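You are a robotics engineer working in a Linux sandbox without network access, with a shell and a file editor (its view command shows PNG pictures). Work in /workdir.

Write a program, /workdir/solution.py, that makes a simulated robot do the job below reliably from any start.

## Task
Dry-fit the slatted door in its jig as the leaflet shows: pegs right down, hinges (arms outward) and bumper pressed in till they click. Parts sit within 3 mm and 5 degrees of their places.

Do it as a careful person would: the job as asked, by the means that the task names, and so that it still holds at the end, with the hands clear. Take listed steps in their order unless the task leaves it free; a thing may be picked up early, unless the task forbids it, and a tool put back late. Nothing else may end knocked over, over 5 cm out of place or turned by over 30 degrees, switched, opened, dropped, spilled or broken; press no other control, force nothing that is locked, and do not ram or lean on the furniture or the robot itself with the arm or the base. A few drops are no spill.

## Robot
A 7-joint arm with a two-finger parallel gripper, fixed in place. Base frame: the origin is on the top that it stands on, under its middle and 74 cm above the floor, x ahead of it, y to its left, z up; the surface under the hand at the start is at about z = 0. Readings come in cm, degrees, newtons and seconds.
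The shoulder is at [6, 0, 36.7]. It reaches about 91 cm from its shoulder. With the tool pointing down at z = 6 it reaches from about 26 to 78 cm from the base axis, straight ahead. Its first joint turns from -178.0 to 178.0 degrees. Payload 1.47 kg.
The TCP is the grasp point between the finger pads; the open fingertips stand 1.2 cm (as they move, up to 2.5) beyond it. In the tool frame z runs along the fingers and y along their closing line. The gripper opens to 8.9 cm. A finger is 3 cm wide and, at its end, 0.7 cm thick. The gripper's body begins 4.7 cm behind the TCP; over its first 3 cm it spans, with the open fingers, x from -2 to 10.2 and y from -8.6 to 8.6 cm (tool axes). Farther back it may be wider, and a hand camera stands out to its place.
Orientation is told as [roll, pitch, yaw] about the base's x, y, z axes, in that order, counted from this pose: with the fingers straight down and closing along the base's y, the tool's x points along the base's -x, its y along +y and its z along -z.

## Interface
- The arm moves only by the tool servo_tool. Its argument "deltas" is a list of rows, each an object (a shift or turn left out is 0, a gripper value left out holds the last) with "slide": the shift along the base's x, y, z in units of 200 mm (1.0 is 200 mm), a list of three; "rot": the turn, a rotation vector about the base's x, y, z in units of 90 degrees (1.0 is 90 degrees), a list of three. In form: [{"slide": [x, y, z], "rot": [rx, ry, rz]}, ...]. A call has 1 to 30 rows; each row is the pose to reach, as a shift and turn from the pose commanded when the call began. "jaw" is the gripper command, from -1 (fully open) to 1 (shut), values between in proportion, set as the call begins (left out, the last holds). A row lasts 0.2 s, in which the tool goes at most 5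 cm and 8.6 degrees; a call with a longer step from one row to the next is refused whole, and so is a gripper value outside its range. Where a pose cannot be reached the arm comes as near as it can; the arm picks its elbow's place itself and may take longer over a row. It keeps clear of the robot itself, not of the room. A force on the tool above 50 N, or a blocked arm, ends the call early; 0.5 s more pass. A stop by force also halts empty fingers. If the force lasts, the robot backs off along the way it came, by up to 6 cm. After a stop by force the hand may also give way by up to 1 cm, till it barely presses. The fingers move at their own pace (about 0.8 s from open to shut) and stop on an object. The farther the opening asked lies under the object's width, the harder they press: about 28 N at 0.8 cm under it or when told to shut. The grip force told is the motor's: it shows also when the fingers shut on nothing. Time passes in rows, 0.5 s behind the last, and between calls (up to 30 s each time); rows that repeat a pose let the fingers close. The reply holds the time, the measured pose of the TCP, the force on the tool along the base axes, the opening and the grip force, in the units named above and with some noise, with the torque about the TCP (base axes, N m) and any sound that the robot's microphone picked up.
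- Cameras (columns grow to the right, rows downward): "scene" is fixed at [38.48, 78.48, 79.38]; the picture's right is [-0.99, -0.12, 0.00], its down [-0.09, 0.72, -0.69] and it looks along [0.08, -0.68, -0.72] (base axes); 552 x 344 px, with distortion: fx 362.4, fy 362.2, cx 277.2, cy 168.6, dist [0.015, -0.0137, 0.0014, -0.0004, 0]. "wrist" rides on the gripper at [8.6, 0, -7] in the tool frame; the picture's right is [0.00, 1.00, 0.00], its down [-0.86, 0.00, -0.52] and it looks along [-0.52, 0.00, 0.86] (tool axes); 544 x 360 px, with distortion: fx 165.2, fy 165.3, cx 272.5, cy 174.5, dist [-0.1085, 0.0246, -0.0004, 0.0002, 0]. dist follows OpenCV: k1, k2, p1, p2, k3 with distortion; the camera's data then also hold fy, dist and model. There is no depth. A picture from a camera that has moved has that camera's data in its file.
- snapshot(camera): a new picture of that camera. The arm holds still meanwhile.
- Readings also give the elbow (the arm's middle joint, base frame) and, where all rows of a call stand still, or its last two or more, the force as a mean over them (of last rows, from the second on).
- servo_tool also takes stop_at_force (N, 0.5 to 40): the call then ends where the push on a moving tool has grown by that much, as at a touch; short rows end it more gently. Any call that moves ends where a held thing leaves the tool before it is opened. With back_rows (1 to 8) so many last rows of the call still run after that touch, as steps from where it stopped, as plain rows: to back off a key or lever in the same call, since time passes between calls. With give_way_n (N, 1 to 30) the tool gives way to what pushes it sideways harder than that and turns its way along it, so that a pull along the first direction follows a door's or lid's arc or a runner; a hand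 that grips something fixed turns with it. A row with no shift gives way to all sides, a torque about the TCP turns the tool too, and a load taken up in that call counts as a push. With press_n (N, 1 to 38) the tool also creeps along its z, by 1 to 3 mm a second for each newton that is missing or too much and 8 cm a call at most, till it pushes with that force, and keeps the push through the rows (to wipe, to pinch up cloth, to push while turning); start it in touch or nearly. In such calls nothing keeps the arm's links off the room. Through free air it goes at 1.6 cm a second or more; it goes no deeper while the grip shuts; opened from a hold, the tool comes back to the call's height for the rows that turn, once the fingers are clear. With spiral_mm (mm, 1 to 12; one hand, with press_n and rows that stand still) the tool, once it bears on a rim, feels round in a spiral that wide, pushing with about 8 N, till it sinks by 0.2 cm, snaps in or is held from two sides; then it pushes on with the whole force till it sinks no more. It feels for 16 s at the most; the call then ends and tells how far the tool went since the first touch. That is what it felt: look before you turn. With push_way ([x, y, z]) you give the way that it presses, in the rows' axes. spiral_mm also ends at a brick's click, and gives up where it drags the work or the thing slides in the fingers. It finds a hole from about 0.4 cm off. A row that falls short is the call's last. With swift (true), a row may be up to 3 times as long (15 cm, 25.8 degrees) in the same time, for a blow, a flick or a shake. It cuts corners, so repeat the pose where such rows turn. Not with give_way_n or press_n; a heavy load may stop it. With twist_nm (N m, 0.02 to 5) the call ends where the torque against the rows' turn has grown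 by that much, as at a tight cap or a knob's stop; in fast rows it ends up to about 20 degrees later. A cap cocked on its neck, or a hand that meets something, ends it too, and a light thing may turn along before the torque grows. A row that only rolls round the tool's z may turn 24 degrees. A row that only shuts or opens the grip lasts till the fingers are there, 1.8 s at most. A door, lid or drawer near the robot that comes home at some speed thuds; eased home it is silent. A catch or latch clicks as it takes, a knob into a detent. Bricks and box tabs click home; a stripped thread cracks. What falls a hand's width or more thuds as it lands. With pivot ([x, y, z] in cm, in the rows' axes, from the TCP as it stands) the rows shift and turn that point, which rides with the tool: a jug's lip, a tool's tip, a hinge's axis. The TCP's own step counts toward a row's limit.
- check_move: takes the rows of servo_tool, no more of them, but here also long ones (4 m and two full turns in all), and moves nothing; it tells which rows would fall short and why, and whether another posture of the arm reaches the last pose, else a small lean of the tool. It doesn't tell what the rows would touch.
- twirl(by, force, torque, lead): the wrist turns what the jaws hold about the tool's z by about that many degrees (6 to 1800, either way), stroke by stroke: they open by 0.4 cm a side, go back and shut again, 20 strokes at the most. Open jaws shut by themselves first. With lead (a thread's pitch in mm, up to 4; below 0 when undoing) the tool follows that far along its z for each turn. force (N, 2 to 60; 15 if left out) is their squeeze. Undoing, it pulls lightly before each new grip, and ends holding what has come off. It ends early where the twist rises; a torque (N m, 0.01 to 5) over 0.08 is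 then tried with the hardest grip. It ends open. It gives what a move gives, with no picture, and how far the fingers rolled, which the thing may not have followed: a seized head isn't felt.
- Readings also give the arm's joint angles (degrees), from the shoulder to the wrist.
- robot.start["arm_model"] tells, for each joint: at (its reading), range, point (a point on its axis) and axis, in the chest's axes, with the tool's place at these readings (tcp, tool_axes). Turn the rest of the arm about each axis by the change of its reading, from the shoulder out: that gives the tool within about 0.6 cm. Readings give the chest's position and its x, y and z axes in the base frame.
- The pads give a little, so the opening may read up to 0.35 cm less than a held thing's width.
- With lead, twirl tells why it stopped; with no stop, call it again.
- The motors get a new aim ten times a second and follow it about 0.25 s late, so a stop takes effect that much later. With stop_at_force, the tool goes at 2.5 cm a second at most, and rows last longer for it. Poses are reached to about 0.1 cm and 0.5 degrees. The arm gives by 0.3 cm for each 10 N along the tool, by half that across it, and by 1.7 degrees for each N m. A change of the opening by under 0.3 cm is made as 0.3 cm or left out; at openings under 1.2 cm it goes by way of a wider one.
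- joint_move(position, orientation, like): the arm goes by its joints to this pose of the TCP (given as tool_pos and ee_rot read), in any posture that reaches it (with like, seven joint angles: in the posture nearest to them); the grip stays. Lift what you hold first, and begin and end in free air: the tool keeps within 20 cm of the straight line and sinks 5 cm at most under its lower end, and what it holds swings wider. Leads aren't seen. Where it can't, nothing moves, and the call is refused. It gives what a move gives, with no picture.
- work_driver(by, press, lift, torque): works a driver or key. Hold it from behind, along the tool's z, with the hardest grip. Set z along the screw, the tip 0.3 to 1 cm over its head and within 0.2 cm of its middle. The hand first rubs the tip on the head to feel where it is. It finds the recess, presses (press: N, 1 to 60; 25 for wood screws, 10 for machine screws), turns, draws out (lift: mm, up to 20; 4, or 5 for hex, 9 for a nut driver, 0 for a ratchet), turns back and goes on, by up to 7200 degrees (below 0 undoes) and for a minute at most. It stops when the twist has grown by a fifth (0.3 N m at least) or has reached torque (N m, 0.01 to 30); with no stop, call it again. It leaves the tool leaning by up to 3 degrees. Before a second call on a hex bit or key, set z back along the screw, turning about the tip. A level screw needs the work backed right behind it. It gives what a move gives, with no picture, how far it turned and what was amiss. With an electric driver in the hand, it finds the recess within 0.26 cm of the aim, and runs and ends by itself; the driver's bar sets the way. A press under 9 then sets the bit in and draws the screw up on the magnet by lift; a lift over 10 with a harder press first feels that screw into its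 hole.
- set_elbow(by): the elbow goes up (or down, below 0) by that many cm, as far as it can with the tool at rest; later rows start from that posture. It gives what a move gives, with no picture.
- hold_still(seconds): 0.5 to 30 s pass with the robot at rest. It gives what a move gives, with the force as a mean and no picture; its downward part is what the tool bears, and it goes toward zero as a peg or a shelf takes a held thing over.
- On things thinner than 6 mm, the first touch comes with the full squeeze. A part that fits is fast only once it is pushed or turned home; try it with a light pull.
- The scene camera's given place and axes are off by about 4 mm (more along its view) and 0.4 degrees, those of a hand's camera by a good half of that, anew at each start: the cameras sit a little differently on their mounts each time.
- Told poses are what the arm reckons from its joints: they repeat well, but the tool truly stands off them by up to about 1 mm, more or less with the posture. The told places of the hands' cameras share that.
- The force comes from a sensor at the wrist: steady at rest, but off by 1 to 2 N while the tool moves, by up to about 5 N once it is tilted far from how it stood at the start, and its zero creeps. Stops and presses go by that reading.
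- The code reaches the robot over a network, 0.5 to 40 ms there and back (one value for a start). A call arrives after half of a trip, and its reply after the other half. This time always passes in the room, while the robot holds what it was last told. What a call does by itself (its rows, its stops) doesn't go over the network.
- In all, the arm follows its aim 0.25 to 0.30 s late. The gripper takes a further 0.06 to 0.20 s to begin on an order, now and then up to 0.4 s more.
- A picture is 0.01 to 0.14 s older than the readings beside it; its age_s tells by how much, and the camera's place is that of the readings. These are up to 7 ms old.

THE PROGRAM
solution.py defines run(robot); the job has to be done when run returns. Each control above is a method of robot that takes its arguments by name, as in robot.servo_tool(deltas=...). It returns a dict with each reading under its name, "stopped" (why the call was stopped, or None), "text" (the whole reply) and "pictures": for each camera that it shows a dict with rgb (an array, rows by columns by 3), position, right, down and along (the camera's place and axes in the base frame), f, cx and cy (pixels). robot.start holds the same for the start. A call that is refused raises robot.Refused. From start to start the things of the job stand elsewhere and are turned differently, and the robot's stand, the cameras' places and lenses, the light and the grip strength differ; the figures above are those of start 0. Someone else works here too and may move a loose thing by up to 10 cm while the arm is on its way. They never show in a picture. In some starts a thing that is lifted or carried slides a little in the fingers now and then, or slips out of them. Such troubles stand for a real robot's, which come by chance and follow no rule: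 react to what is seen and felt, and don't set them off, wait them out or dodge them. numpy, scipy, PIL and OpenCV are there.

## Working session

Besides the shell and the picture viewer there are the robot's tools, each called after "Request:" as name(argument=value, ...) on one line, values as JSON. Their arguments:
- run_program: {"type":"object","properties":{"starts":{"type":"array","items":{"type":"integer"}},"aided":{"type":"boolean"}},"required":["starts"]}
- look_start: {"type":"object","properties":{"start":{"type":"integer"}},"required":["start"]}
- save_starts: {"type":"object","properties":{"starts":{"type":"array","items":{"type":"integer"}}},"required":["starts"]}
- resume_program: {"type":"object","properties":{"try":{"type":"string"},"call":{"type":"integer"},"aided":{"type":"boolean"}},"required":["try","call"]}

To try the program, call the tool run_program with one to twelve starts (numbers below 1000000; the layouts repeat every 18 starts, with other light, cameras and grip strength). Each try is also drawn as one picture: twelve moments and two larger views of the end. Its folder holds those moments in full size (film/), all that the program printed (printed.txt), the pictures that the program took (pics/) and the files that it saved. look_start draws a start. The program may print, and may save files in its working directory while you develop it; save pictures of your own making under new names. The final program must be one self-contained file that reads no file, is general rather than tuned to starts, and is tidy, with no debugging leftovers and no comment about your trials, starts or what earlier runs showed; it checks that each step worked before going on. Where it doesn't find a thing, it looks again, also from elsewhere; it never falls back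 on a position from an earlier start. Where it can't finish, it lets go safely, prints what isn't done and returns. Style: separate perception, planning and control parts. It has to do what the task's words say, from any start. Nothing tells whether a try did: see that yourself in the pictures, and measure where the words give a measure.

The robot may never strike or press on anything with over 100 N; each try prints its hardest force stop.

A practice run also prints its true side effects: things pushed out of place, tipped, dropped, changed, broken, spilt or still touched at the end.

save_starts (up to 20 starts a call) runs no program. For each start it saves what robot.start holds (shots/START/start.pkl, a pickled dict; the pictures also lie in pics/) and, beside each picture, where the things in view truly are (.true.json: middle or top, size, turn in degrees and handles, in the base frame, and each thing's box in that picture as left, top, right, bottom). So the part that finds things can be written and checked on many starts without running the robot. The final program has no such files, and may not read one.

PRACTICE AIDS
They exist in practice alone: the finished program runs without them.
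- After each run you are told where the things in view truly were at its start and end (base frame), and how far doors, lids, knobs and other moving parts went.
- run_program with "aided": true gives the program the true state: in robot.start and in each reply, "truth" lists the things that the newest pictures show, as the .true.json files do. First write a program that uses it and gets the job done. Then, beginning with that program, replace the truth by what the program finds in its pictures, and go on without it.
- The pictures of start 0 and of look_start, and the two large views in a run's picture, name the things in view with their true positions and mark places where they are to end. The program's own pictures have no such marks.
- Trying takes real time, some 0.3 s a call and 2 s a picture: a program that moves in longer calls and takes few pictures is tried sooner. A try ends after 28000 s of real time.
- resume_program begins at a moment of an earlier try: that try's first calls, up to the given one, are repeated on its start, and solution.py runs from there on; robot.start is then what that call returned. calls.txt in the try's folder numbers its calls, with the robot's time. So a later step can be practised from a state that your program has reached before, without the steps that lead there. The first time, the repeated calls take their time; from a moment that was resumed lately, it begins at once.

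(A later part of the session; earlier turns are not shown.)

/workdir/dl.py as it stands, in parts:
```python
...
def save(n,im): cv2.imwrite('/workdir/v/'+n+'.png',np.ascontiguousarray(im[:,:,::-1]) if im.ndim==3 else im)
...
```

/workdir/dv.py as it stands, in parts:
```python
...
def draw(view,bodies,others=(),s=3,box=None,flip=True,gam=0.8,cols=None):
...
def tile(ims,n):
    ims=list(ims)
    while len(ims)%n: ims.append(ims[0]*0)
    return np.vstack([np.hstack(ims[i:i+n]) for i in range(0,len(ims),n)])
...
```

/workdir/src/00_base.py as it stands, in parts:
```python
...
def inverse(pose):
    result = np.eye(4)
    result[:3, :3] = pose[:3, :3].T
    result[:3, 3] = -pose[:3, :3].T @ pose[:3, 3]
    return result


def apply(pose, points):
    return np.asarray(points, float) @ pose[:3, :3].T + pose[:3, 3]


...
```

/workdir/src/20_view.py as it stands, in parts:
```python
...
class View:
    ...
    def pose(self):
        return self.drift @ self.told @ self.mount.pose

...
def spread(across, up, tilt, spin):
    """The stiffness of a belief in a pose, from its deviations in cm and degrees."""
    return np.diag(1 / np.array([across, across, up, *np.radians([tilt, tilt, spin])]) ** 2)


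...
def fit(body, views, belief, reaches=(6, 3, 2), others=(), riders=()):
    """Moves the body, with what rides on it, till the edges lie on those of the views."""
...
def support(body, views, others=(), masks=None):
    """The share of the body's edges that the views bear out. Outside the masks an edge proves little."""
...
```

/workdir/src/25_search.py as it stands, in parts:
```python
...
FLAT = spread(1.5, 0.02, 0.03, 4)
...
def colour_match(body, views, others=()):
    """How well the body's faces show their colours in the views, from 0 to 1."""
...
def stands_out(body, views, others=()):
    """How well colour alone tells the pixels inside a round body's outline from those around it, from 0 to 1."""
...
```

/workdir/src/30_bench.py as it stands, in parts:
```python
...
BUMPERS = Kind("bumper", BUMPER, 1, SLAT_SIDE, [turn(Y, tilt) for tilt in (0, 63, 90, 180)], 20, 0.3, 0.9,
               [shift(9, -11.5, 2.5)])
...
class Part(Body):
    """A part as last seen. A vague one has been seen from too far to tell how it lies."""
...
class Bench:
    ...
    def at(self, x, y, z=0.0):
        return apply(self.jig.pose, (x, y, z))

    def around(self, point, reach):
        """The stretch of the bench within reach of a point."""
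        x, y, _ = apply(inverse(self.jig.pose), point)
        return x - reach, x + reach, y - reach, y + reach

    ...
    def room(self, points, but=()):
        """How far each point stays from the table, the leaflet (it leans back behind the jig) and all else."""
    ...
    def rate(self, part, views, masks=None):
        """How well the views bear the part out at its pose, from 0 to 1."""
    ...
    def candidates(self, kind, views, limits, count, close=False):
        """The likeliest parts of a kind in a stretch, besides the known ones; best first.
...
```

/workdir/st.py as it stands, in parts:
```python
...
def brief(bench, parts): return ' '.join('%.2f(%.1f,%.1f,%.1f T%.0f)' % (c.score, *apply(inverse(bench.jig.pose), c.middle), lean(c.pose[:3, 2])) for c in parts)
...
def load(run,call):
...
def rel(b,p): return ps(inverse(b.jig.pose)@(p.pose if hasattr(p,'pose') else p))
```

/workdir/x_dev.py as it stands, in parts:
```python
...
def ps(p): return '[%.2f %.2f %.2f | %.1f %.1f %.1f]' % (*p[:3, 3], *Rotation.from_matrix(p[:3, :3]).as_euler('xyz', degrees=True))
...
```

```bash
cd /workdir; cat src/25_search.py; ls runs/033_start121 runs/033_start1021 | head -60
```

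```text
# ======================================================================================
# Perception: searching a stretch of the bench for a shape
# ======================================================================================

UPRIGHT = np.eye(4)
FLAT = spread(1.5, 0.02, 0.03, 4)

# Log ratios red/green and blue/green against neutral grey, and their tolerance.
COLOURS = {"grey": (-0.01, 0.0, 0.07), "fibre": (0.17, -0.24, 0.09), "red": (0.62, -0.07, 0.25),
           "oak": (0.17, -0.28, 0.11), "walnut": (0.27, -0.19, 0.1), "green": (-0.14, -0.09, 0.07),
           "beech": (0.37, -0.52, 0.15), "steel": (0.04, -0.06, 0.11), "black": (0.01, -0.02, 0.15)}


def tint(rgb):
    return np.log((rgb[..., ::2] + 4) / (rgb[..., 1:2] + 4))


def likeness(view, rgb, colour):
    """How well these pixels match a colour, from 0 to 1."""
    *wanted, tolerance = COLOURS[colour]
    match = np.exp(-0.5 * ((tint(rgb) - view.mount.grey - wanted) ** 2).sum(-1) / tolerance ** 2)
    if colour == "black":
        match = match / (1 + (rgb.mean(-1) / max(70, 0.75 * view.brightness)) ** 6)
    return match


def colours_at(view, points):
    return cv2.remap(view.smooth, view.pixels(points)[None].astype(np.float32), None, cv2.INTER_LINEAR)[0]


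def colour_match(body, views, others=()):
    """How well the body's faces show their colours in the views, from 0 to 1."""
    shares = []
    for colour, points in body.shape.paint:
        points, found = apply(body.pose, points), []
        for view in views:
            seen = view.sees(points, [other for other in others if other is not body])
            if seen.any():
                found.append(likeness(view, colours_at(view, points[seen]), colour))
        if found:
            shares.append(np.concatenate(found).mean())
    return float(np.mean(shares)) if shares else 0.0


def stands_out(body, views, others=()):
    """How well colour alone tells the pixels inside a round body's outline from those around it, from 0 to 1."""
    shares, middle = [], apply(body.pose, body.shape.middle)
    for view in views:
        inside, window = np.zeros((2, *view.rgb.shape[:2]), np.uint8)
        for cylinder in body.shape.rounds:
            points = apply(body.pose, Solid(rounds=[cylinder]).skin(0.2))
            points = points[view.sees(points + 0.1 * unit(view.eye - points), others)]
            if len(points):
                hull = cv2.convexHull(np.round(16 * view.pixels(points)).astype(np.int32))
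                cv2.fillConvexPoly(inside, hull, 1, shift=4)
        size = 1.3 * body.shape.radius * view.focal[0] / np.linalg.norm(middle - view.eye)
        cv2.circle(window, np.round(view.pixels(middle)).astype(int).tolist(), int(size), 1, -1)
        window = window * view.clear() > 0
        rgb, labels = view.smooth[window], inside[window].astype(float)
        if 20 < labels.sum() < len(labels) - 20:
            looks = np.c_[np.log(rgb.mean(1) + 8), 3 * tint(rgb)]
            guesses = labels[cKDTree(looks).query(looks, 16)[1][:, 1:]].mean(1)
            shares.append(1 - np.mean((guesses - labels) ** 2) / labels.var())
    return max(0.0, float(np.mean(shares))) if shares else 0.0


def bare_table(spots):
    return np.zeros(spots.shape[:-1])


class Chart:
    """What the views show of a level stretch of the bench besides the known things, as maps at any height."""

    def __init__(self, views, masks, origin, limits, cell, margin):
        self.views, self.masks, self.origin, self.cell = views, masks, origin, cell
        self.border = int(margin / cell) + 2
        self.xs, self.ys = (np.arange(a - self.border * cell, b + self.border * cell, cell)
                            for a, b in np.reshape(limits, (2, 2)))
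        self.layer = max(0.4, 1.5 * cell)
        self._flat, self._maps = {}, {}

    def _flattened(self, level):
        if level not in self._flat:
            grid = apply(self.origin, np.stack(np.broadcast_arrays(self.xs, self.ys[:, None], level * self.layer), -1))
            self._flat[level] = []
            for view, mask in zip(self.views, self.masks):
                pixels = view.pixels(grid).astype(np.float32)
                clear = cv2.remap(mask, pixels, None, cv2.INTER_NEAREST) > 0
                rates = [np.linalg.norm(np.gradient(pixels, axis=k), axis=-1) for k in (0, 1)]
                rate = np.sqrt(rates[0] * rates[1]) + 1e-6
                if clear.any():
                    blur = max(0.1, 0.4 * float(np.percentile(rate[clear], 70)) - 0.4)
                    rgb = cv2.remap(cv2.GaussianBlur(view.smooth, (0, 0), blur), pixels, None, cv2.INTER_LINEAR,
                                    borderMode=cv2.BORDER_REPLICATE)
                    self._flat[level].append((view, rgb, np.minimum(rate, 1), clear * rate))
        return self._flat[level]

    def _blend(self, level, measure):
        """The views' mean, which counts for less where only one of them shows the place."""
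        flat = self._flattened(level)
        weights = [weight for *_, weight in flat] + [np.full((len(self.ys), len(self.xs)), 1e-3)]
        total = np.sum(weights, axis=0) + 0.6 * np.max(weights, axis=0)
        return sum(measure(view, rgb, rate) * weight for view, rgb, rate, weight in flat) / total

    @staticmethod
    def _edge_field(_, rgb, rate):
        dx, dy = (cv2.Sobel(rgb, -1, i, 1 - i, scale=1 / 8) for i in (1, 0))
        light = cv2.GaussianBlur(rgb.mean(2), (0, 0), 2) + 40
        field = ((dx + 1j * dy) ** 2).mean(2) / (light * rate) ** 2
        return field / (np.abs(field) + 0.03 ** 2)

    def map(self, level, what):
        """The map of a colour, or of edges that run in one of twelve directions."""
        if (level, what) not in self._maps:
            if what in COLOURS:
                values = self._blend(level, lambda view, rgb, rate: likeness(view, rgb, what))
            elif what == "edges":
                values = self._blend(level, self._edge_field)
            else:
                values = np.maximum(-(self.map(level, "edges") * np.exp(-2j * np.pi * what / 12)).real, 0)
            self._maps[level, what] = values.astype(np.complex64 if what == "edges" else np.float32)
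        return self._maps[level, what]

    def _mean_at(self, points, kinds, window):
        """For each place in the window, the mean of the maps at these points around it."""
        left, top, width, height = window
        spots = np.round(points / (self.cell, self.cell, self.layer)).astype(int) + (left, top, 0)
        spots = {(*spot, kind) for spot, kind in zip(spots.tolist(), kinds)}
        total = np.zeros((height, width), np.float32)
        for i, j, level, kind in spots:
            total += self.map(level, kind)[j:j + height, i:i + width]
        return total / max(len(spots), 1)

    def _floors(self, ground, slack):
        """The heights to lie on, each with its window and the places in it that are near that height."""
        inner = slice(self.border, -self.border)
        heights = ground(np.stack(np.meshgrid(self.xs[inner], self.ys[inner]), -1))
        for height in np.unique(heights):
            places = cv2.dilate((heights == height).astype(np.uint8), np.ones((2 * int(slack / self.cell) + 1,) * 2))
            left, top, across, down = cv2.boundingRect(places)
            window = left + self.border, top + self.border, across, down
            yield height, window, places[top:top + down, left:left + across]

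    def search(self, shape, rests, spins, count, apart, ground=bare_table):
        """The best poses of the shape, lying on the ground in one of the rests, spun by one of the angles."""
        found = []
        for (height, window, places), rest in itertools.product(self._floors(ground, 0.3 * shape.radius), rests):
            points, along, _, telling = shape.edges(apply(inverse(rest), (0, 0, 1e3)))
            along = along @ rest[:3, :3].T
            chosen = np.flatnonzero((np.abs(along[:, 2]) < 0.8) & (telling > 0))[::max(1, len(points) // 200)]
            points, headings = points[chosen], heading(along[chosen].T)
            group = lengthwise(headings, 1)
            for spin in spins[:1] if shape.is_round and abs(rest[2, 2]) > 0.9 else spins:
                pose = turn(Z, spin) @ raised(rest, height)
                ways = np.round((headings + spin) / 15).astype(int) % 12
                edges = [self._mean_at(apply(pose, points[some]), ways[some].tolist(), window)
                         for some in (group, ~group)]
                colours = [self._mean_at(apply(pose, spots), itertools.repeat(colour), window)
                           for colour, spots in shape.paint]
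                score = balanced(*edges) * (0.1 + np.mean(colours, axis=0)) * places
                peaks = np.argwhere((score == cv2.dilate(score, np.ones((7, 7), np.uint8))) & (score > 0.02))
                for j, i in peaks[np.argsort(-score[tuple(peaks.T)])[:count]]:
                    place = shift(self.xs[i + window[0]], self.ys[j + window[1]])
                    found.append((score[j, i], self.origin @ place @ pose))
        best = []
        for score, pose in sorted(found, key=lambda entry: -entry[0])[:200 * count]:
            if len(best) < count and all(apart(pose, other) for _, other in best):
                best.append((score, pose))
        return best


def find_fixture(shape, views, origin, limits, spins, cell=0.25):
    """The likeliest pose of a flat shape that stands on the table, as a body; None if there is no sign of it."""
    chart = Chart(views, [view.clear() for view in views], origin, limits, cell, shape.radius)
    found = chart.search(shape, [UPRIGHT], spins, 4, lambda pose, other: shape.apart(pose, other) > 3 * cell)
    bodies = [Body(shape, pose) for _, pose in found]
    for body in bodies:
        fit(body, views, FLAT, (5, 3, 2))
    return max(bodies, key=lambda body: support(body, views) * colour_match(body, views), default=None)


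runs/033_start1021:
calls.txt
film
film.png
log.txt
pics
printed.txt
s0029.pkl
s0036.pkl
s0036_bumper.jpg
solution.py
trace.txt
truth.json

runs/033_start121:
calls.txt
film
film.png
log.txt
pics
printed.txt
s0029.pkl
s0036.pkl
s0036_bumper.jpg
solution.py
trace.txt
truth.json
```

```bash
cd /workdir; cat src/70_job.py
```

```text
# ======================================================================================
# Control: handling the parts
# ======================================================================================

# The ways in which a part may have slid between the pads.
SLIDES = [shift(x, 0, z) @ turn(Y, pitch)
          for x in either_way(0, 0.4) for z in (0, 0.35) for pitch in either_way(0, 6, 12)]
LONG_SLIDES = [shift(x) for x in either_way(*np.arange(0.8, 6, 0.4))]


class Hand:
    """Picks parts up, sets them down, and fits them into their seats."""

    def __init__(self, arm, bench, planner, scout):
        self.arm, self.bench, self.planner, self.scout = arm, bench, planner, scout
        self.part = self.grasp = self.held = self.source = None
        self.drift, self.heard = np.eye(4), 0

    def _reckoned(self, tool):
        """The pose to tell the arm so that the tool truly gets there."""
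        return inverse(self.drift) @ tool

    def pick(self, move):
        """Takes the part after a last look at it."""
        arm, part, grasp = self.arm, move.part, move.grasp
        part.pose = move.stance
        self.planner.misses.append((grasp, part.place))
        self.scout.travel(backed(part.pose @ grasp.entry, 5))
        arm.grip(grasp.opening + 1.5 * part.kind.is_small)
        view = self.scout.view()
        shown = self.bench.refit(part, [view])
        log('last look', part.kind.name, '%.2f' % part.score, 'moved %.2f %.1f' % gap(part.pose, move.stance))  #dev
        snap('last', [view], [part], self.bench)  #dev
        if not shown or part.shape.apart(part.pose, move.stance) > 0.6:
            raise Astray(part)
        self.drift = view.drift
        entry = self._reckoned(part.pose @ grasp.entry)
        if part.kind.is_small:
            arm.grip(grasp.opening)
        if arm.feel(entry, 7, 0.3):
            self._give_up(part)
        arm.trim(entry)
        if part.kind is PEGS and lean(part.pose[:3, 2]) > 45:
            arm.feel(raised(arm.aim, -0.35), 3, 0.1)
        arm.grip(0)
        log('gripped %.2f of %.2f' % (arm.opening, grasp.width), arm.force, 'off %.2f %.2f' % gap(arm.pose, entry))  #dev
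        askew = 0 if part.is_level or part.shape.is_round else 0.5 * (grasp.opening - grasp.width)
        if not -0.45 < arm.opening - grasp.width < 0.32 + askew:
            arm.grip(grasp.opening)
            self._give_up(part)
        self.planner.misses.pop()
        self.part, self.grasp, self.source, self.heard = part, grasp, part.pose, len(arm.sounds)
        self.held = shift(*(inverse(arm.pose) @ entry)[:3, 3] * (1, 0, 1)) @ grasp.held
        part.pose = self.drift @ arm.pose @ self.held
        arm.line(raised(arm.aim, part.kind.entry + 0.7), 0.6)
        self._still_holding()

    def _give_up(self, part):
        self.arm.line(backed(self.arm.aim, 5))
        raise Astray(part)

    @property
    def is_holding(self):
        return bool(self.part) and self.arm.opening > self.grasp.width - 0.6

    def _still_holding(self):
        self.part.pose = self.drift @ self.arm.pose @ self.held
        if not self.is_holding:
            raise Setback(f"the {self.part.kind.name} slipped out")

    def measure(self, wary=False):
        """Looks how the part sits in the fingers, and where the hand truly is.
        If the part does not show where it should, or if wary, it may have slid. Returns the view."""
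        def trial(held):
            part.pose = tool @ held
            fit(part, [view], belief, (6, 3, 2), self.bench.bodies)
            return support(part, [view], self.bench.bodies), inverse(tool) @ part.pose

        part, view = self.part, self.scout.view()
        self.drift = view.drift
        tool = self.drift @ self.arm.pose
        axes = block_diag(tool[:3, :3], tool[:3, :3])
        belief = axes @ np.diag(1 / np.array([0.08, 0.05, 0.05, *np.radians([0.4, 1.0, 0.4])]) ** 2) @ axes.T
        borne, held = trial(self.held)
        if wary or borne < 1.25 * part.kind.trust and part.kind is not PEGS:
            pads = shift(z=finger_reach(self.grasp.width) - 0.5)
            slides = SLIDES if part.kind.is_small else SLIDES + LONG_SLIDES
            best, slid = max((trial(pads @ slide @ inverse(pads) @ self.held) for slide in slides), key=lambda t: t[0])
            log('  slid? %.2f %.2f' % (borne, best), ps(slid @ inverse(self.held)))  #dev
            if best > max(1.3 * borne, 1.1 * part.kind.trust):
                borne, held = best, slid
        part.pose, part.score = tool @ held, borne
        log('in hand %.2f' % borne, ps(held @ inverse(self.held)), 'drift %.2f %.2f' % gap(tool, self.arm.pose), 'jig %.2f' % self.bench.jig_support([view]))  #dev
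        snap('held', [view], [part], self.bench)  #dev
        self.held = held
        return view

    def carry(self, target, height):
        """Brings the part to that height over the target."""
        self.part.pose = self.arm.aim @ self.held
        self.scout.travel(raised(target @ inverse(self.held), height), self.part)
        self._still_holding()

    def let_go(self):
        arm, part = self.arm, self.part
        part.pose = self.drift @ arm.pose @ self.held
        arm.grip(self.grasp.opening)
        self.part = None
        arm.line(backed(arm.aim, 2), 0.5)
        arm.line(backed(arm.aim, 3))

    def lower(self, target, force=5):
        """Lowers the part onto the target. Returns how far above it the part has touched."""
        arm, goal = self.arm, self._reckoned(target @ inverse(self.held))
        height = arm.pose[2, 3] - goal[2, 3]
        arm.line(raised(goal, height - 0.3), 0.5)
        arm.trim(raised(goal, height - 0.3))
        arm.feel(raised(arm.aim, -height - 0.2), force, 0.12)
        self._still_holding()
        log('  lowered', bool(arm.stopped), ps(inverse(arm.pose) @ goal), arm.force, arm.reply['torque'])  #dev
        return arm.pose[2, 3] - goal[2, 3]

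    def place(self, target, entry=0.0):
        """Brings the part to the target, feeling for the way in from the height entry, and lets go of it.
        Returns whether it did; if the part does not go in, it stays in the hand."""
        arm, part = self.arm, self.part
        play = 0.4 if part.kind.is_small else 0.25
        self.carry(target, entry + 0.9)
        for attempt, width in enumerate((2.5, 4, 6)):
            view = self.measure(wary=attempt > 0)
            amiss = part.score < 0.15 and part.kind is not PEGS
            if entry and (amiss or self.bench.jig_support([view]) < 0.2):
                break
            above = self.lower(target, 8 if entry else 4)
            if entry and play < above < entry + 1.2:
                above -= arm.press(10, spiral_mm=width)
                self.bench.jig_in_doubt = True
                log('  spiral %.2f' % above, arm.force, str(arm.stopped)[:50])  #dev
                self._still_holding()
            if above < max(play, 0.6 * entry * part.kind.is_small) or not entry:
                self.let_go()
                return True
            arm.line(raised(arm.aim, max(entry + 0.9 - above, 0.8)), 0.5)
        return False

    def put_back(self):
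        """Frees the hand. What it still holds goes back to where it came from, or else straight down."""
        if self.is_holding:
            with contextlib.suppress(Setback):
                self.place(self.source)
        if self.is_holding:
            self.arm.feel(raised(self.arm.aim, -self.arm.aim[2, 3]), 5, 0.5)
        if self.part:
            self.let_go()

    def press_in(self, part, seat):
        """Pushes on the part's top with the shut fingertips: a peg right down, the others till they click.
        Returns whether it is home."""
        arm, pose = self.arm, seat.pose(self.bench.jig)
        tool = self.planner.prod(apply(pose, (-0.1 * (part.kind is HINGES), 0, part.shape.high[2])), arm.aim, part)
        if tool is None:
            raise Setback(f"the {part.kind.name} cannot be pressed")
        tool = self._reckoned(tool)
        if gap(arm.aim, tool)[0] > 8 or gap(arm.aim, tool)[1] > 20:
            self.scout.travel(raised(tool, 3))
        arm.grip(0)
        arm.line(raised(tool, 1.4))
        touched = arm.feel(raised(tool, -0.5), 4, 0.15)
        height = arm.pose[2, 3] - tool[2, 3]
        log('  top at %.2f' % height, touched)  #dev
        if touched and part.kind is PEGS:
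            height = arm.push(10 if height < 0.2 else 25) - tool[2, 3]
        elif touched and height < 0.6:
            for force in (45, 48.5):
                seat.clicked = self._has_clicked(seat)
                if not seat.clicked:
                    arm.push(force)
        arm.line(raised(arm.aim, 3))
        seat.clicked = self._has_clicked(seat)
        return touched and (height < 0.3 if part.kind is PEGS else height < 0.6 and seat.clicked)

    def _has_clicked(self, seat):
        """Whether the seat's part has clicked home, going by what was heard since the last pick."""
        sounds, self.heard = [sound for sound in self.arm.sounds[self.heard:] if sound != "thud"], len(self.arm.sounds)
        return sounds[-1] != "pop" if sounds else seat.clicked

    def rake_out(self, part):
        """Pushes a small part that the fingers cannot get around into the open."""
        arm, plan = self.arm, self.planner.rake(part)
        if not plan:
            raise Astray(part, "cannot be taken as it lies")
        tool, way = plan
        self.scout.travel(raised(tool, 5))
        arm.grip(0)
        tool = inverse(self.scout.view().drift) @ tool
        arm.line(raised(tool, 3))
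        if arm.feel(tool, 4, 0.2):
            arm.line(raised(arm.aim, 0.15))
        if arm.pose[2, 3] < tool[2, 3] + 0.5:
            arm.feel(shift(*way) @ arm.aim, 8, 0.4)
            part.pose = shift(*(arm.pose - tool)[:2, 3] - 0.7 * unit(way)[:2]) @ part.pose
        log('raked', ps(arm.pose), ps(tool), way, arm.force, arm.stopped)  #dev
        arm.line(raised(arm.aim, 5))

    def draw_nearer(self, part):
        """Draws a part that lies out of reach toward the robot, under the shut fingertips."""
        arm, plan = self.arm, self.planner.drag(part)
        if not plan:
            raise Setback(f"the {part.kind.name} cannot be reached")
        tool, way = plan
        self.scout.travel(backed(tool, 5))
        arm.grip(0)
        arm.line(raised(tool, 1))
        if arm.feel(raised(tool, -0.7), 4, 0.1):
            start = arm.pose
            arm.line(shift(*way) @ arm.aim, 0.8, press_n=6, push_way=[0, 0, -1])
            log('dragged', ps(arm.pose), ps(start), arm.force, arm.stopped)  #dev
            arm.aim = arm.pose
            part.pose = shift(*(arm.pose - start)[:2, 3]) @ part.pose
        arm.line(raised(arm.aim, 4))


class Astray(Setback):
    """A setback after which a part has to be looked for again."""

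    def __init__(self, part, trouble="is not as it was seen"):
        super().__init__(f"the {part.kind.name} {trouble}")
        self.part = part


# ======================================================================================
# The job
# ======================================================================================

class Job:
    def __init__(self, robot):
        self.arm, self.bench = Arm(robot), Bench()
        self.planner = Planner(self.arm.kinematics, self.bench)
        self.scout = Scout(self.arm, self.bench, self.planner)
        self.hand = Hand(self.arm, self.bench, self.planner, self.scout)

    def sees_home(self, part, seat):
        """Looks at the part, from a second side if need be. Returns whether it sits in the seat."""
        bench, views = self.bench, [self.scout.view()]
        for _ in range(2):
            part.is_level = False
            shown = bench.refit(part, views, spread(0.3, 0.15, 1.5, 2))
            if shown:
                bench.level(part, views)
            snap('check', views, [part], self.bench)  #dev
            log('  home?', part.kind.name, '%.2f' % part.score, part.is_level, ps(inverse(seat.pose(bench.jig)) @ part.pose), '%.2f' % part.shape.apart(part.pose, seat.pose(bench.jig)))  #dev
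            if shown and seat.holds(part, bench.jig) and (part.is_level or part.kind.is_small) or len(views) > 1:
                break
            views += self.scout.look(part.middle, 14, views)
        if not shown:
            raise Astray(part)
        return seat.holds(part, bench.jig)

    def finish(self, part, seat):
        """Makes sure that a part in its seat is home, and books it there."""
        if not part.shape.is_round and not self.sees_home(part, seat):
            self.bench.jig_in_doubt = True
            return
        if part.kind.is_small and not self.hand.press_in(part, seat):
            raise Astray(part)
        seat.book(part, self.bench.jig)
        log('DONE', self.bench.seats.index(seat), part.kind.name, self.arm.reply['time'])  #dev
        snap('done', [], [], self.bench)  #dev

    def fit(self, move, seat):
        """Takes a part to its seat. If it does not go in, it is put back, and the seat is looked at."""
        hand, kind = self.hand, seat.kind
        log('MOVE', kind.name, '%.2f' % move.cost, ps(inverse(self.bench.jig.pose) @ move.stance @ move.grasp.entry))  #dev
        hand.pick(move)
        seat.clicked = False
        if hand.place(move.target, kind.entry):
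            move.part.pose = move.target
            return self.finish(move.part, seat)
        hand.put_back()
        self.scout.review()
        if self.bench.missing(kind):
            self.scout.inspect(kind, move.target[:3, 3], 3)
        raise Astray(move.part)

    def make_handy(self, part):
        """Brings a part that cannot be taken to its seat as it lies into a better position."""
        hand, planner = self.hand, self.planner
        if part.kind.is_small:
            spots = planner.free_spots(part)
            move = planner.stand_up(part, spots) or planner.lay_out(part, spots)
            if move:
                log('TURN', part.kind.name, '%.2f' % move.cost, ps(inverse(self.bench.jig.pose) @ move.stance @ move.grasp.entry), ps(inverse(self.bench.jig.pose) @ move.target @ inverse(move.grasp.held)))  #dev
                hand.pick(move)
                hand.place(move.target)
            else:
                hand.rake_out(part)
        else:
            hand.draw_nearer(part)
        self.scout.find_again(part)

    def advance(self, seat):
        """Does the next thing that filling the seat takes."""
        bench = self.bench
        if bench.jig_in_doubt:
            self.scout.review()
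        if not bench.loose(seat.kind):
            self.scout.search(seat.kind)
        goal = seat.pose(bench.jig)[:3, 3]
        parts = sorted(bench.loose(seat.kind), key=lambda part: np.linalg.norm(part.place - goal))
        if seat.holds(parts[0], bench.jig):
            return self.finish(parts[0], seat)
        for part in parts:
            if part.is_vague:
                return self.scout.find_again(part)
            move = self.planner.into_seat(part, seat)
            if move:
                return self.fit(move, seat)
        self.make_handy(parts[0])

    def recover(self, setback, thoroughly):
        """Frees the hand, and looks for the part that went astray, or for everything."""
        part = getattr(setback, "part", None) or self.hand.part
        self.hand.put_back()
        with contextlib.suppress(Setback):
            if thoroughly:
                self.scout.survey_again()
            elif part in self.bench.parts and not self.scout.find_again(part):
                self.scout.search(part.kind)

    def fill(self, seat):
        setbacks = 0
        for _ in range(14):
            try:
                self.advance(seat)
            except Setback as setback:
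                log('SETBACK', setback)  #dev
                setbacks += 1
                self.recover(setback, setbacks % 4 == 0)
            if seat.part:
                return
        raise Setback(f"a {seat.kind.name} could not be fitted")

    def door_is_whole(self):
        """Looks the door over. A part on the pegged frame that no longer shows in its seat counts as loose again."""
        bench, views = self.bench, self.scout.review()
        log('door', ' '.join('%.2f' % (bench.rate(s.part, views) / s.kind.trust) for s in bench.seats if s.part))  #dev
        for seat in bench.seats:
            if not seat.part: continue  #dev
            part, closer = seat.part, []
            if seat.kind.home is SLAT_SIDE and bench.rate(part, views) < 0.7 * seat.kind.trust:
                for _ in range(2):
                    closer += self.scout.look(part.middle, 13, closer)
                log('doubt', bench.seats.index(seat), bench.rate(part, closer))  #dev
                if bench.rate(part, closer) < 0.7 * seat.kind.trust:
                    seat.clear()
                    self.scout.find_again(part)
        if SKIP: return True  #dev
        return all(seat.part for seat in bench.seats)

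    def assemble(self):
        for attempt in range(3):
            with contextlib.suppress(Setback if attempt < 2 else ()):
                self.scout.survey()
                break
        for _ in range(3):
            for seat in self.bench.seats:
                if self.bench.seats.index(seat) in SKIP: continue  #dev
                if not seat.part:
                    self.fill(seat)
            if self.door_is_whole():
                return
        raise Setback("a part does not stay in its seat")

    def run(self):
        try:
            self.assemble()
            print("Done: the door is dry-fitted.")
        except Setback as trouble:
            undone = ", ".join(seat.kind.name for seat in self.bench.seats if not seat.part)
            print(f"Stopped, since {trouble}. Not done: {undone or 'the last check'}.")
        with contextlib.suppress(Setback):
            self.hand.put_back()
            self.arm.line(raised(self.arm.aim, max(0, 20 - self.arm.aim[2, 3])))


def run(robot):
    Job(robot).run()
```

```bash
cd /workdir; cat > t34.py <<'EOF'
from st import *
cases=[('033_start121',36,(37.0,-15.4,1.9)),('033_start1003',36,(37.0,-15.4,1.9)),('033_start1021',36,(37.0,-15.4,1.9)),('033_start1010',37,(39.4,-20.9,.8)),('033_start1024',36,(37,-20.9,.8)),('033_start1012',43,(39.9,-15.7,2))]
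ims=[]
for run,call,p in cases:
    b,V,f=load(run,call)
    for v in V:
        ims.append(draw(v,f,b.bodies,s=8,box=(b.at(*p),20)))
    print(run,[rel(b,x) for x in f])
save(tile(ims,6),'bump')
EOF
python3 t34.py
```

```text
033_start121 ['[36.88 -15.54 1.42 | 11.26 75.94 -16.37]']
033_start1003 ['[36.92 -15.54 1.98 | 79.74 84.15 50.01]']
033_start1021 ['[36.81 -15.54 1.91 | -83.12 82.98 -112.45]']
033_start1010 ['[39.19 -21.45 0.82 | 25.28 77.98 6.77]']
033_start1024 ['[37.15 -20.13 0.64 | -31.84 83.26 113.27]']
033_start1012 ['[39.94 -15.71 1.80 | -89.57 1.52 10.55]']Traceback (most recent call last):
  File "/workdir/t34.py", line 9, in <module>
    save(tile(ims,6),'bump')
    ~~~~^^^^^^^^^^^^^^^^^^^^
  File "/workdir/dl.py", line 31, in save
    def save(n,im): cv2.imwrite('/workdir/v/'+n+'.png',np.ascontiguousarray(im[:,:,::-1]) if im.ndim==3 else im)
                                ~~~~~~~~~~~~~^~
numpy._core._exceptions._UFuncNoLoopError: ufunc 'add' did not contain a loop with signature matching types (dtype('<U11'), dtype('uint8')) -> None
```

```bash
cd /workdir; sed -i "s/save(tile(ims,6),'bump')/save('bump',tile(ims,6))/" t34.py; python3 t34.py >/dev/null; nproc; free -g
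```

```text
2
               total        used        free      shared  buff/cache   available
Mem:               3           0           3           0           0           3
Swap:              0           0           0
```

View /workdir/v/bump.png

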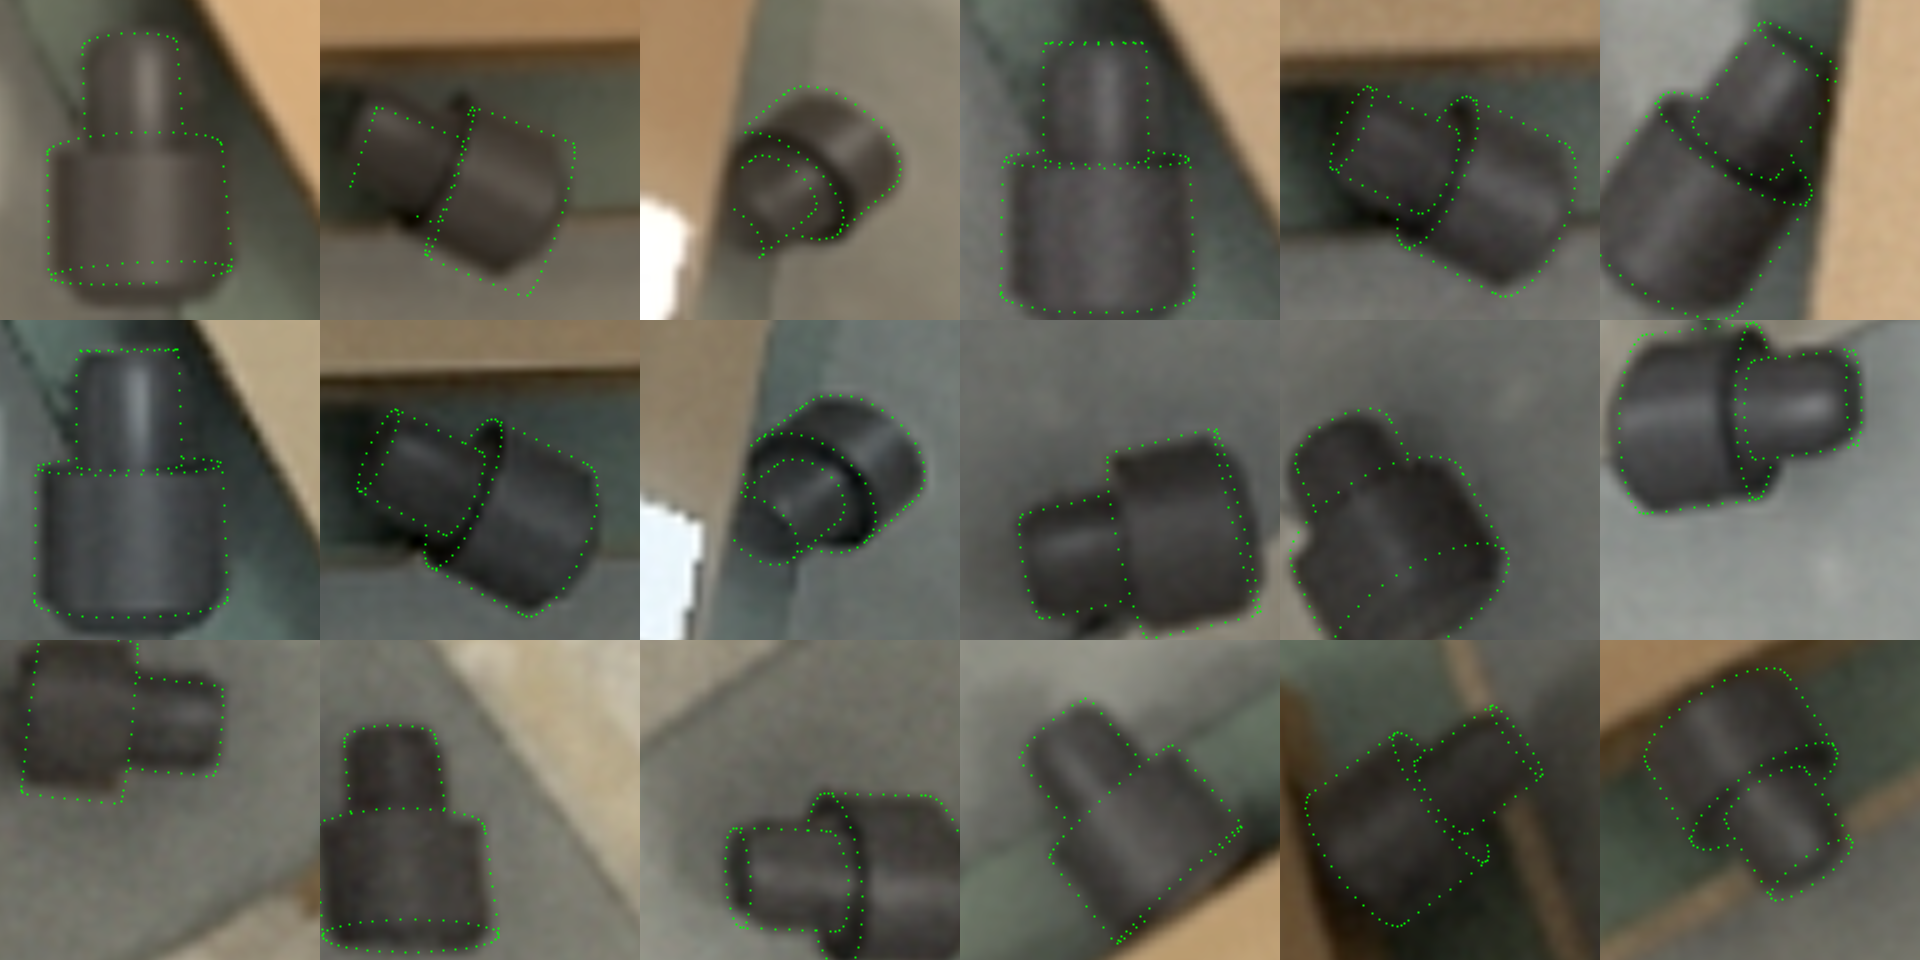

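```bash
cd /workdir; cat > t35.py <<'EOF'
from st import *
b1,V1,f1=load('033_start1021',36)
T=inverse(b1.jig.pose)@f1[0].pose
for run,call in [('033_start121',36),('033_start1003',36),('033_start1021',36)]:
    b,V,f=load(run,call)
    b.parts=[p for p in b.parts if p.kind is not BUMPERS]
    masks=b.masks(V)
    def show(n,p): print(run,n,brief(b,[p]),'sup %.2f so %.2f col %.2f'%(support(p,V,b.bodies,masks),stands_out(p,V,b.bodies),colour_match(p,V,b.bodies)), 'room %.2f'%b.room(apply(p.pose,p.shape.cloud)).min(), ['%.2f'%stands_out(p,[v],b.bodies) for v in V])
    p=f[0]; p.score=b.rate(p,V,masks); show('found',p)
    p=Part(BUMPERS,b.jig.pose@T); p.score=b.rate(p,V,masks); show('true',p)
    fit(p,V,FLAT,(3,2),b.bodies); p.score=b.rate(p,V,masks); show('flat',p)
    fit(p,V,spread(1,.5,10,10),(4,3,2),b.bodies); p.score=b.rate(p,V,masks); show('free',p)
    t=time.time(); c=b.candidates(BUMPERS,V,b.around(b.at(37.3,-15.6,1.9),3.5),16,True); print(brief(b,c),time.time()-t)
EOF
python3 t35.py
```

```text
033_start121 found 0.42(36.9,-15.6,1.4 T76) sup 0.43 so 0.76 col 0.88 room -0.50 ['0.83', '0.70', '0.76']
033_start121 true 0.24(36.9,-15.6,1.9 T89) sup 0.27 so 0.74 col 0.86 room -0.07 ['0.81', '0.72', '0.67']
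033_start121 flat 0.26(36.9,-15.5,1.9 T89) sup 0.29 so 0.74 col 0.86 room -0.07 ['0.82', '0.73', '0.67']
033_start121 free 0.44(36.8,-15.6,1.5 T91) sup 0.41 so 0.79 col 0.89 room -0.43 ['0.78', '0.74', '0.87']
0.34(37.0,-15.5,1.5 T70) 0.31(37.1,-15.6,1.9 T59) 0.25(37.5,-16.0,0.8 T5) 0.22(37.2,-15.3,1.6 T60) 0.21(36.3,-15.1,1.8 T55) 0.20(37.0,-15.5,2.0 T55) 0.19(36.4,-15.5,2.2 T174) 0.18(36.8,-15.3,1.8 T56) 0.18(37.1,-15.7,1.7 T4) 0.18(37.4,-15.9,1.0 T176) 0.17(37.4,-15.9,1.9 T175) 0.14(36.6,-15.5,2.3 T60) 0.08(37.6,-16.2,1.0 T70) 0.08(37.2,-15.8,2.0 T93) 0.9635834693908691
033_start1003 found 0.56(37.0,-15.6,2.0 T89) sup 0.46 so 0.86 col 0.85 room -0.02 ['0.82', '0.86', '0.89']
033_start1003 true 0.28(36.9,-15.6,1.9 T89) sup 0.28 so 0.78 col 0.87 room -0.10 ['0.68', '0.80', '0.85']
033_start1003 flat 0.52(36.9,-15.6,1.9 T89) sup 0.46 so 0.84 col 0.86 room -0.09 ['0.78', '0.86', '0.87']
033_start1003 free 0.55(37.0,-15.6,1.9 T90) sup 0.47 so 0.84 col 0.85 room -0.06 ['0.78', '0.87', '0.88']
0.41(37.1,-15.6,1.9 T74) 0.34(37.4,-15.8,1.2 T3) 0.32(37.2,-15.7,2.2 T61) 0.21(37.2,-15.7,1.9 T61) 0.20(37.5,-15.4,1.9 T64) 0.19(37.4,-15.8,2.0 T6) 0.18(37.3,-15.7,2.1 T58) 0.17(37.6,-15.9,2.1 T83) 0.12(36.6,-15.1,2.1 T90) 0.11(37.1,-16.0,1.9 T64) 0.10(37.4,-16.2,2.1 T173) 0.10(37.4,-16.1,1.9 T82) 0.09(37.0,-15.3,1.9 T92) 0.09(37.6,-16.3,0.8 T66) 0.09(37.6,-16.3,0.8 T64) 0.9525940418243408
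033_start1021 found 0.69(36.9,-15.6,1.9 T89) sup 0.57 so 0.85 col 0.86 room 0.00 ['0.84', '0.88', '0.84']
033_start1021 true 0.69(36.9,-15.6,1.9 T89) sup 0.57 so 0.85 col 0.86 room 0.00 ['0.84', '0.88', '0.84']
033_start1021 flat 0.68(36.9,-15.6,1.9 T89) sup 0.56 so 0.86 col 0.86 room 0.00 ['0.84', '0.89', '0.85']
033_start1021 free 0.68(36.9,-15.6,1.9 T89) sup 0.56 so 0.85 col 0.86 room -0.02 ['0.85', '0.88', '0.83']
0.62(36.9,-15.6,1.9 T93) 0.33(36.8,-15.5,2.0 T14) 0.31(37.1,-15.7,2.3 T58) 0.30(37.1,-15.7,2.0 T80) 0.28(37.3,-15.4,2.0 T63) 0.24(37.5,-16.0,1.1 T3) 0.19(37.1,-16.1,1.9 T60) 0.18(37.4,-15.9,2.2 T173) 0.17(37.6,-16.1,1.0 T179) 0.14(36.7,-15.9,2.1 T66) 0.13(37.0,-15.9,2.0 T67) 0.12(37.4,-15.6,2.0 T69) 0.10(36.9,-16.0,1.9 T70) 0.10(36.3,-15.5,2.0 T179) 0.08(37.4,-16.1,1.9 T86) 0.9972825050354004
```

```bash
cd /workdir; cat > t36.py <<'EOF'
from st import *
b1,V1,f1=load('033_start1021',36)
T=inverse(b1.jig.pose)@f1[0].pose
ims=[]
for run,call in [('033_start121',36),('033_start1021',36)]:
    b,V,f=load(run,call)
    b.parts=[p for p in b.parts if p.kind is not BUMPERS]
    p=Part(BUMPERS,b.jig.pose@T)
    for v in V:
        print(ps(v.drift), ps(inverse(b.jig.pose)@v.pose), '%.2f'%support(b.boards[0],[v],b.bodies))
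        ims.append(draw(v,[p,b.boards[0],b.jig],b.bodies,s=5,box=(p.middle,60),cols=[(0,255,0),(255,0,0),(255,0,0)]))
save('bump',tile(ims,3))
EOF
python3 t36.py
```

```text
[-0.03 0.06 -0.03 | 0.03 0.00 -0.01] [35.88 -15.32 15.15 | 148.93 0.07 -120.14] 0.79
[-0.02 0.03 -0.01 | 0.03 0.00 -0.01] [30.77 -17.90 14.91 | 148.59 0.16 179.99] 0.44
[0.03 0.06 -0.05 | 0.02 -0.02 -0.02] [25.59 -8.54 14.91 | 148.71 0.12 119.84] 0.32
[0.01 0.08 -0.01 | 0.04 0.01 -0.01] [35.70 -15.00 14.93 | 148.70 0.14 -120.13] 0.81
[0.04 0.01 -0.06 | 0.02 -0.02 -0.00] [31.18 -17.67 15.09 | 148.83 -0.07 -179.93] 0.81
[0.04 -0.01 -0.01 | -0.00 -0.01 0.01] [25.91 -8.71 15.02 | 148.68 0.11 120.18] 0.83
```

View /workdir/v/bump.png

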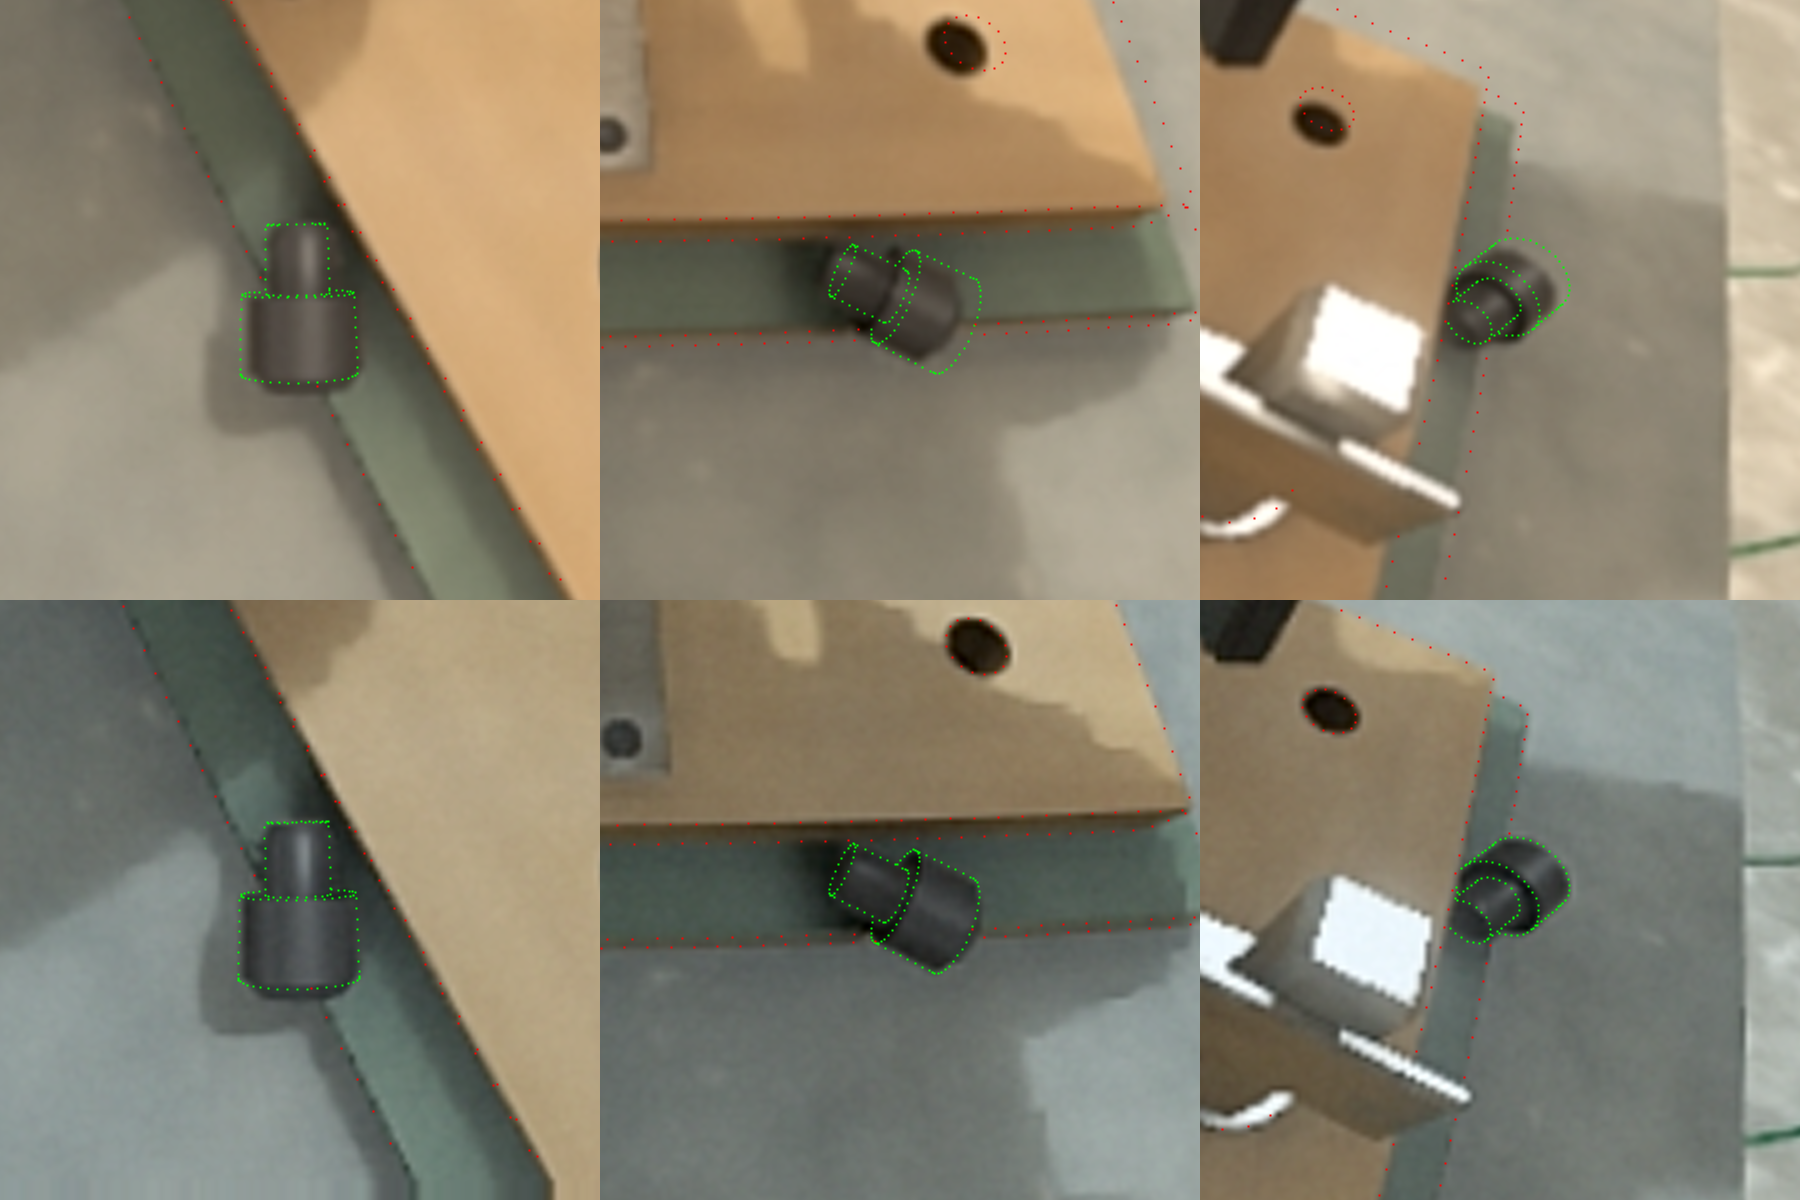

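```bash
cd /workdir; for r in runs/033_start*; do f=$(ls $r/pics/*wrist.json | tail -1); echo $r $(python3 -c "
import json;d=json.load(open('$f'));print({k:(v if not isinstance(v,list) else [round(x,4) for x in v]) for k,v in d.items() if k not in('position','right','down','along')})"); done; cat dl.py | head -30; ls runs/033_start121/pics
```

```text
runs/033_start1003 {'f': 165.2, 'cx': 272.5, 'cy': 174.5, 'fy': 165.3, 'dist': [-0.1085, 0.0246, -0.0004, 0.0002, 0], 'model': 'radial', 'age_s': 0.039}
runs/033_start1010 {'f': 165.2, 'cx': 272.5, 'cy': 174.5, 'fy': 165.3, 'dist': [-0.1085, 0.0246, -0.0004, 0.0002, 0], 'model': 'radial', 'age_s': 0.108}
runs/033_start1012 {'f': 165.2, 'cx': 272.5, 'cy': 174.5, 'fy': 165.3, 'dist': [-0.1085, 0.0246, -0.0004, 0.0002, 0], 'model': 'radial', 'age_s': 0.023}
runs/033_start1013 {'f': 165.2, 'cx': 272.5, 'cy': 174.5, 'fy': 165.3, 'dist': [-0.1085, 0.0246, -0.0004, 0.0002, 0], 'model': 'radial', 'age_s': 0.025}
runs/033_start1021 {'f': 165.2, 'cx': 272.5, 'cy': 174.5, 'fy': 165.3, 'dist': [-0.1085, 0.0246, -0.0004, 0.0002, 0], 'model': 'radial', 'age_s': 0.043}
runs/033_start1024 {'f': 165.2, 'cx': 272.5, 'cy': 174.5, 'fy': 165.3, 'dist': [-0.1085, 0.0246, -0.0004, 0.0002, 0], 'model': 'radial', 'age_s': 0.048}
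runs/033_start1030 {'f': 165.2, 'cx': 272.5, 'cy': 174.5, 'fy': 165.3, 'dist': [-0.1085, 0.0246, -0.0004, 0.0002, 0], 'model': 'radial', 'age_s': 0.04}
runs/033_start113 {'f': 165.2, 'cx': 272.5, 'cy': 174.5, 'fy': 165.3, 'dist': [-0.1085, 0.0246, -0.0004, 0.0002, 0], 'model': 'radial', 'age_s': 0.046}
runs/033_start115 {'f': 165.2, 'cx': 272.5, 'cy': 174.5, 'fy': 165.3, 'dist': [-0.1085, 0.0246, -0.0004, 0.0002, 0], 'model': 'radial', 'age_s': 0.125}
runs/033_start121 {'f': 165.2, 'cx': 272.5, 'cy': 174.5, 'fy': 165.3, 'dist': [-0.1085, 0.0246, -0.0004, 0.0002, 0], 'model': 'radial', 'age_s': 0.124}
import json,pickle,numpy as np,cv2,glob,os
def loadpic(png):
    p=json.load(open(png[:-4]+'.json'))
    for k in ('position','right','down','along','dist'): p[k]=np.array(p[k],float)
    p['rgb']=cv2.imread(png)[:,:,::-1].copy()
    return p
def Rm(p): return np.array([p['right'],p['down'],p['along']])
def K(p): return np.array([[p['f'],0,p['cx']],[0,p['fy'],p['cy']],[0,0,1]])
def proj(p,X):
    X=np.asarray(X,float); c=(X-p['position'])@Rm(p).T
    x=c[...,0]/c[...,2]; y=c[...,1]/c[...,2]; r=x*x+y*y; k1,k2,p1,p2,k3=p['dist']
    g=1+k1*r+k2*r*r+k3*r**3
    return np.stack([p['f']*(x*g+2*p1*x*y+p2*(r+2*x*x))+p['cx'],p['fy']*(y*g+p1*(r+2*y*y)+2*p2*x*y)+p['cy']],-1)
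def ray(p,uv):
    n=cv2.undistortPointsIter(np.array(uv,float).reshape(-1,1,2),K(p),p['dist'],None,None,(3,100,1e-9)).reshape(-1,2)
    return np.c_[n,np.ones(len(n))]@Rm(p)
def onz(p,uv,z):
    d=ray(p,uv); return p['position']+d*((z-p['position'][2])/d[:,2])[:,None]
def tri(ps,uvs):
    A=np.zeros((3,3));b=np.zeros(3)
    for p,uv in zip(ps,uvs):
        d=ray(p,uv)[0];d/=np.linalg.norm(d);M=np.eye(3)-np.outer(d,d);A+=M;b+=M@p['position']
    return np.linalg.solve(A,b)
def Rz(a):
    a=np.radians(a);return np.array([[np.cos(a),-np.sin(a),0],[np.sin(a),np.cos(a),0],[0,0,1]])
def ortho(p,c,yaw,xr,yr,z,s):
    xs=np.arange(xr[0],xr[1],1/s);ys=np.arange(yr[1],yr[0],-1/s)
    G=np.stack(list(np.meshgrid(xs,ys))+[np.zeros((len(ys),len(xs)))],-1)@Rz(yaw).T+[c[0],c[1],z]
    uv=proj(p,G).astype(np.float32)
    return cv2.remap(p['rgb'],uv[...,0],uv[...,1],cv2.INTER_CUBIC)
000_scene.json
000_scene.png
000_wrist.json
000_wrist.png
002_scene.json
002_scene.png
006_wrist.json
006_wrist.png
008_wrist.json
008_wrist.png
011_wrist.json
011_wrist.png
013_wrist.json
013_wrist.png
016_wrist.json
016_wrist.png
018_wrist.json
018_wrist.png
021_wrist.json
021_wrist.png
023_wrist.json
023_wrist.png
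026_wrist.json
026_wrist.png
029_wrist.json
029_wrist.png
031_wrist.json
031_wrist.png
034_wrist.json
034_wrist.png
036_wrist.json
036_wrist.png
040_wrist.json
040_wrist.png
043_wrist.json
043_wrist.png
045_wrist.json
045_wrist.png
```

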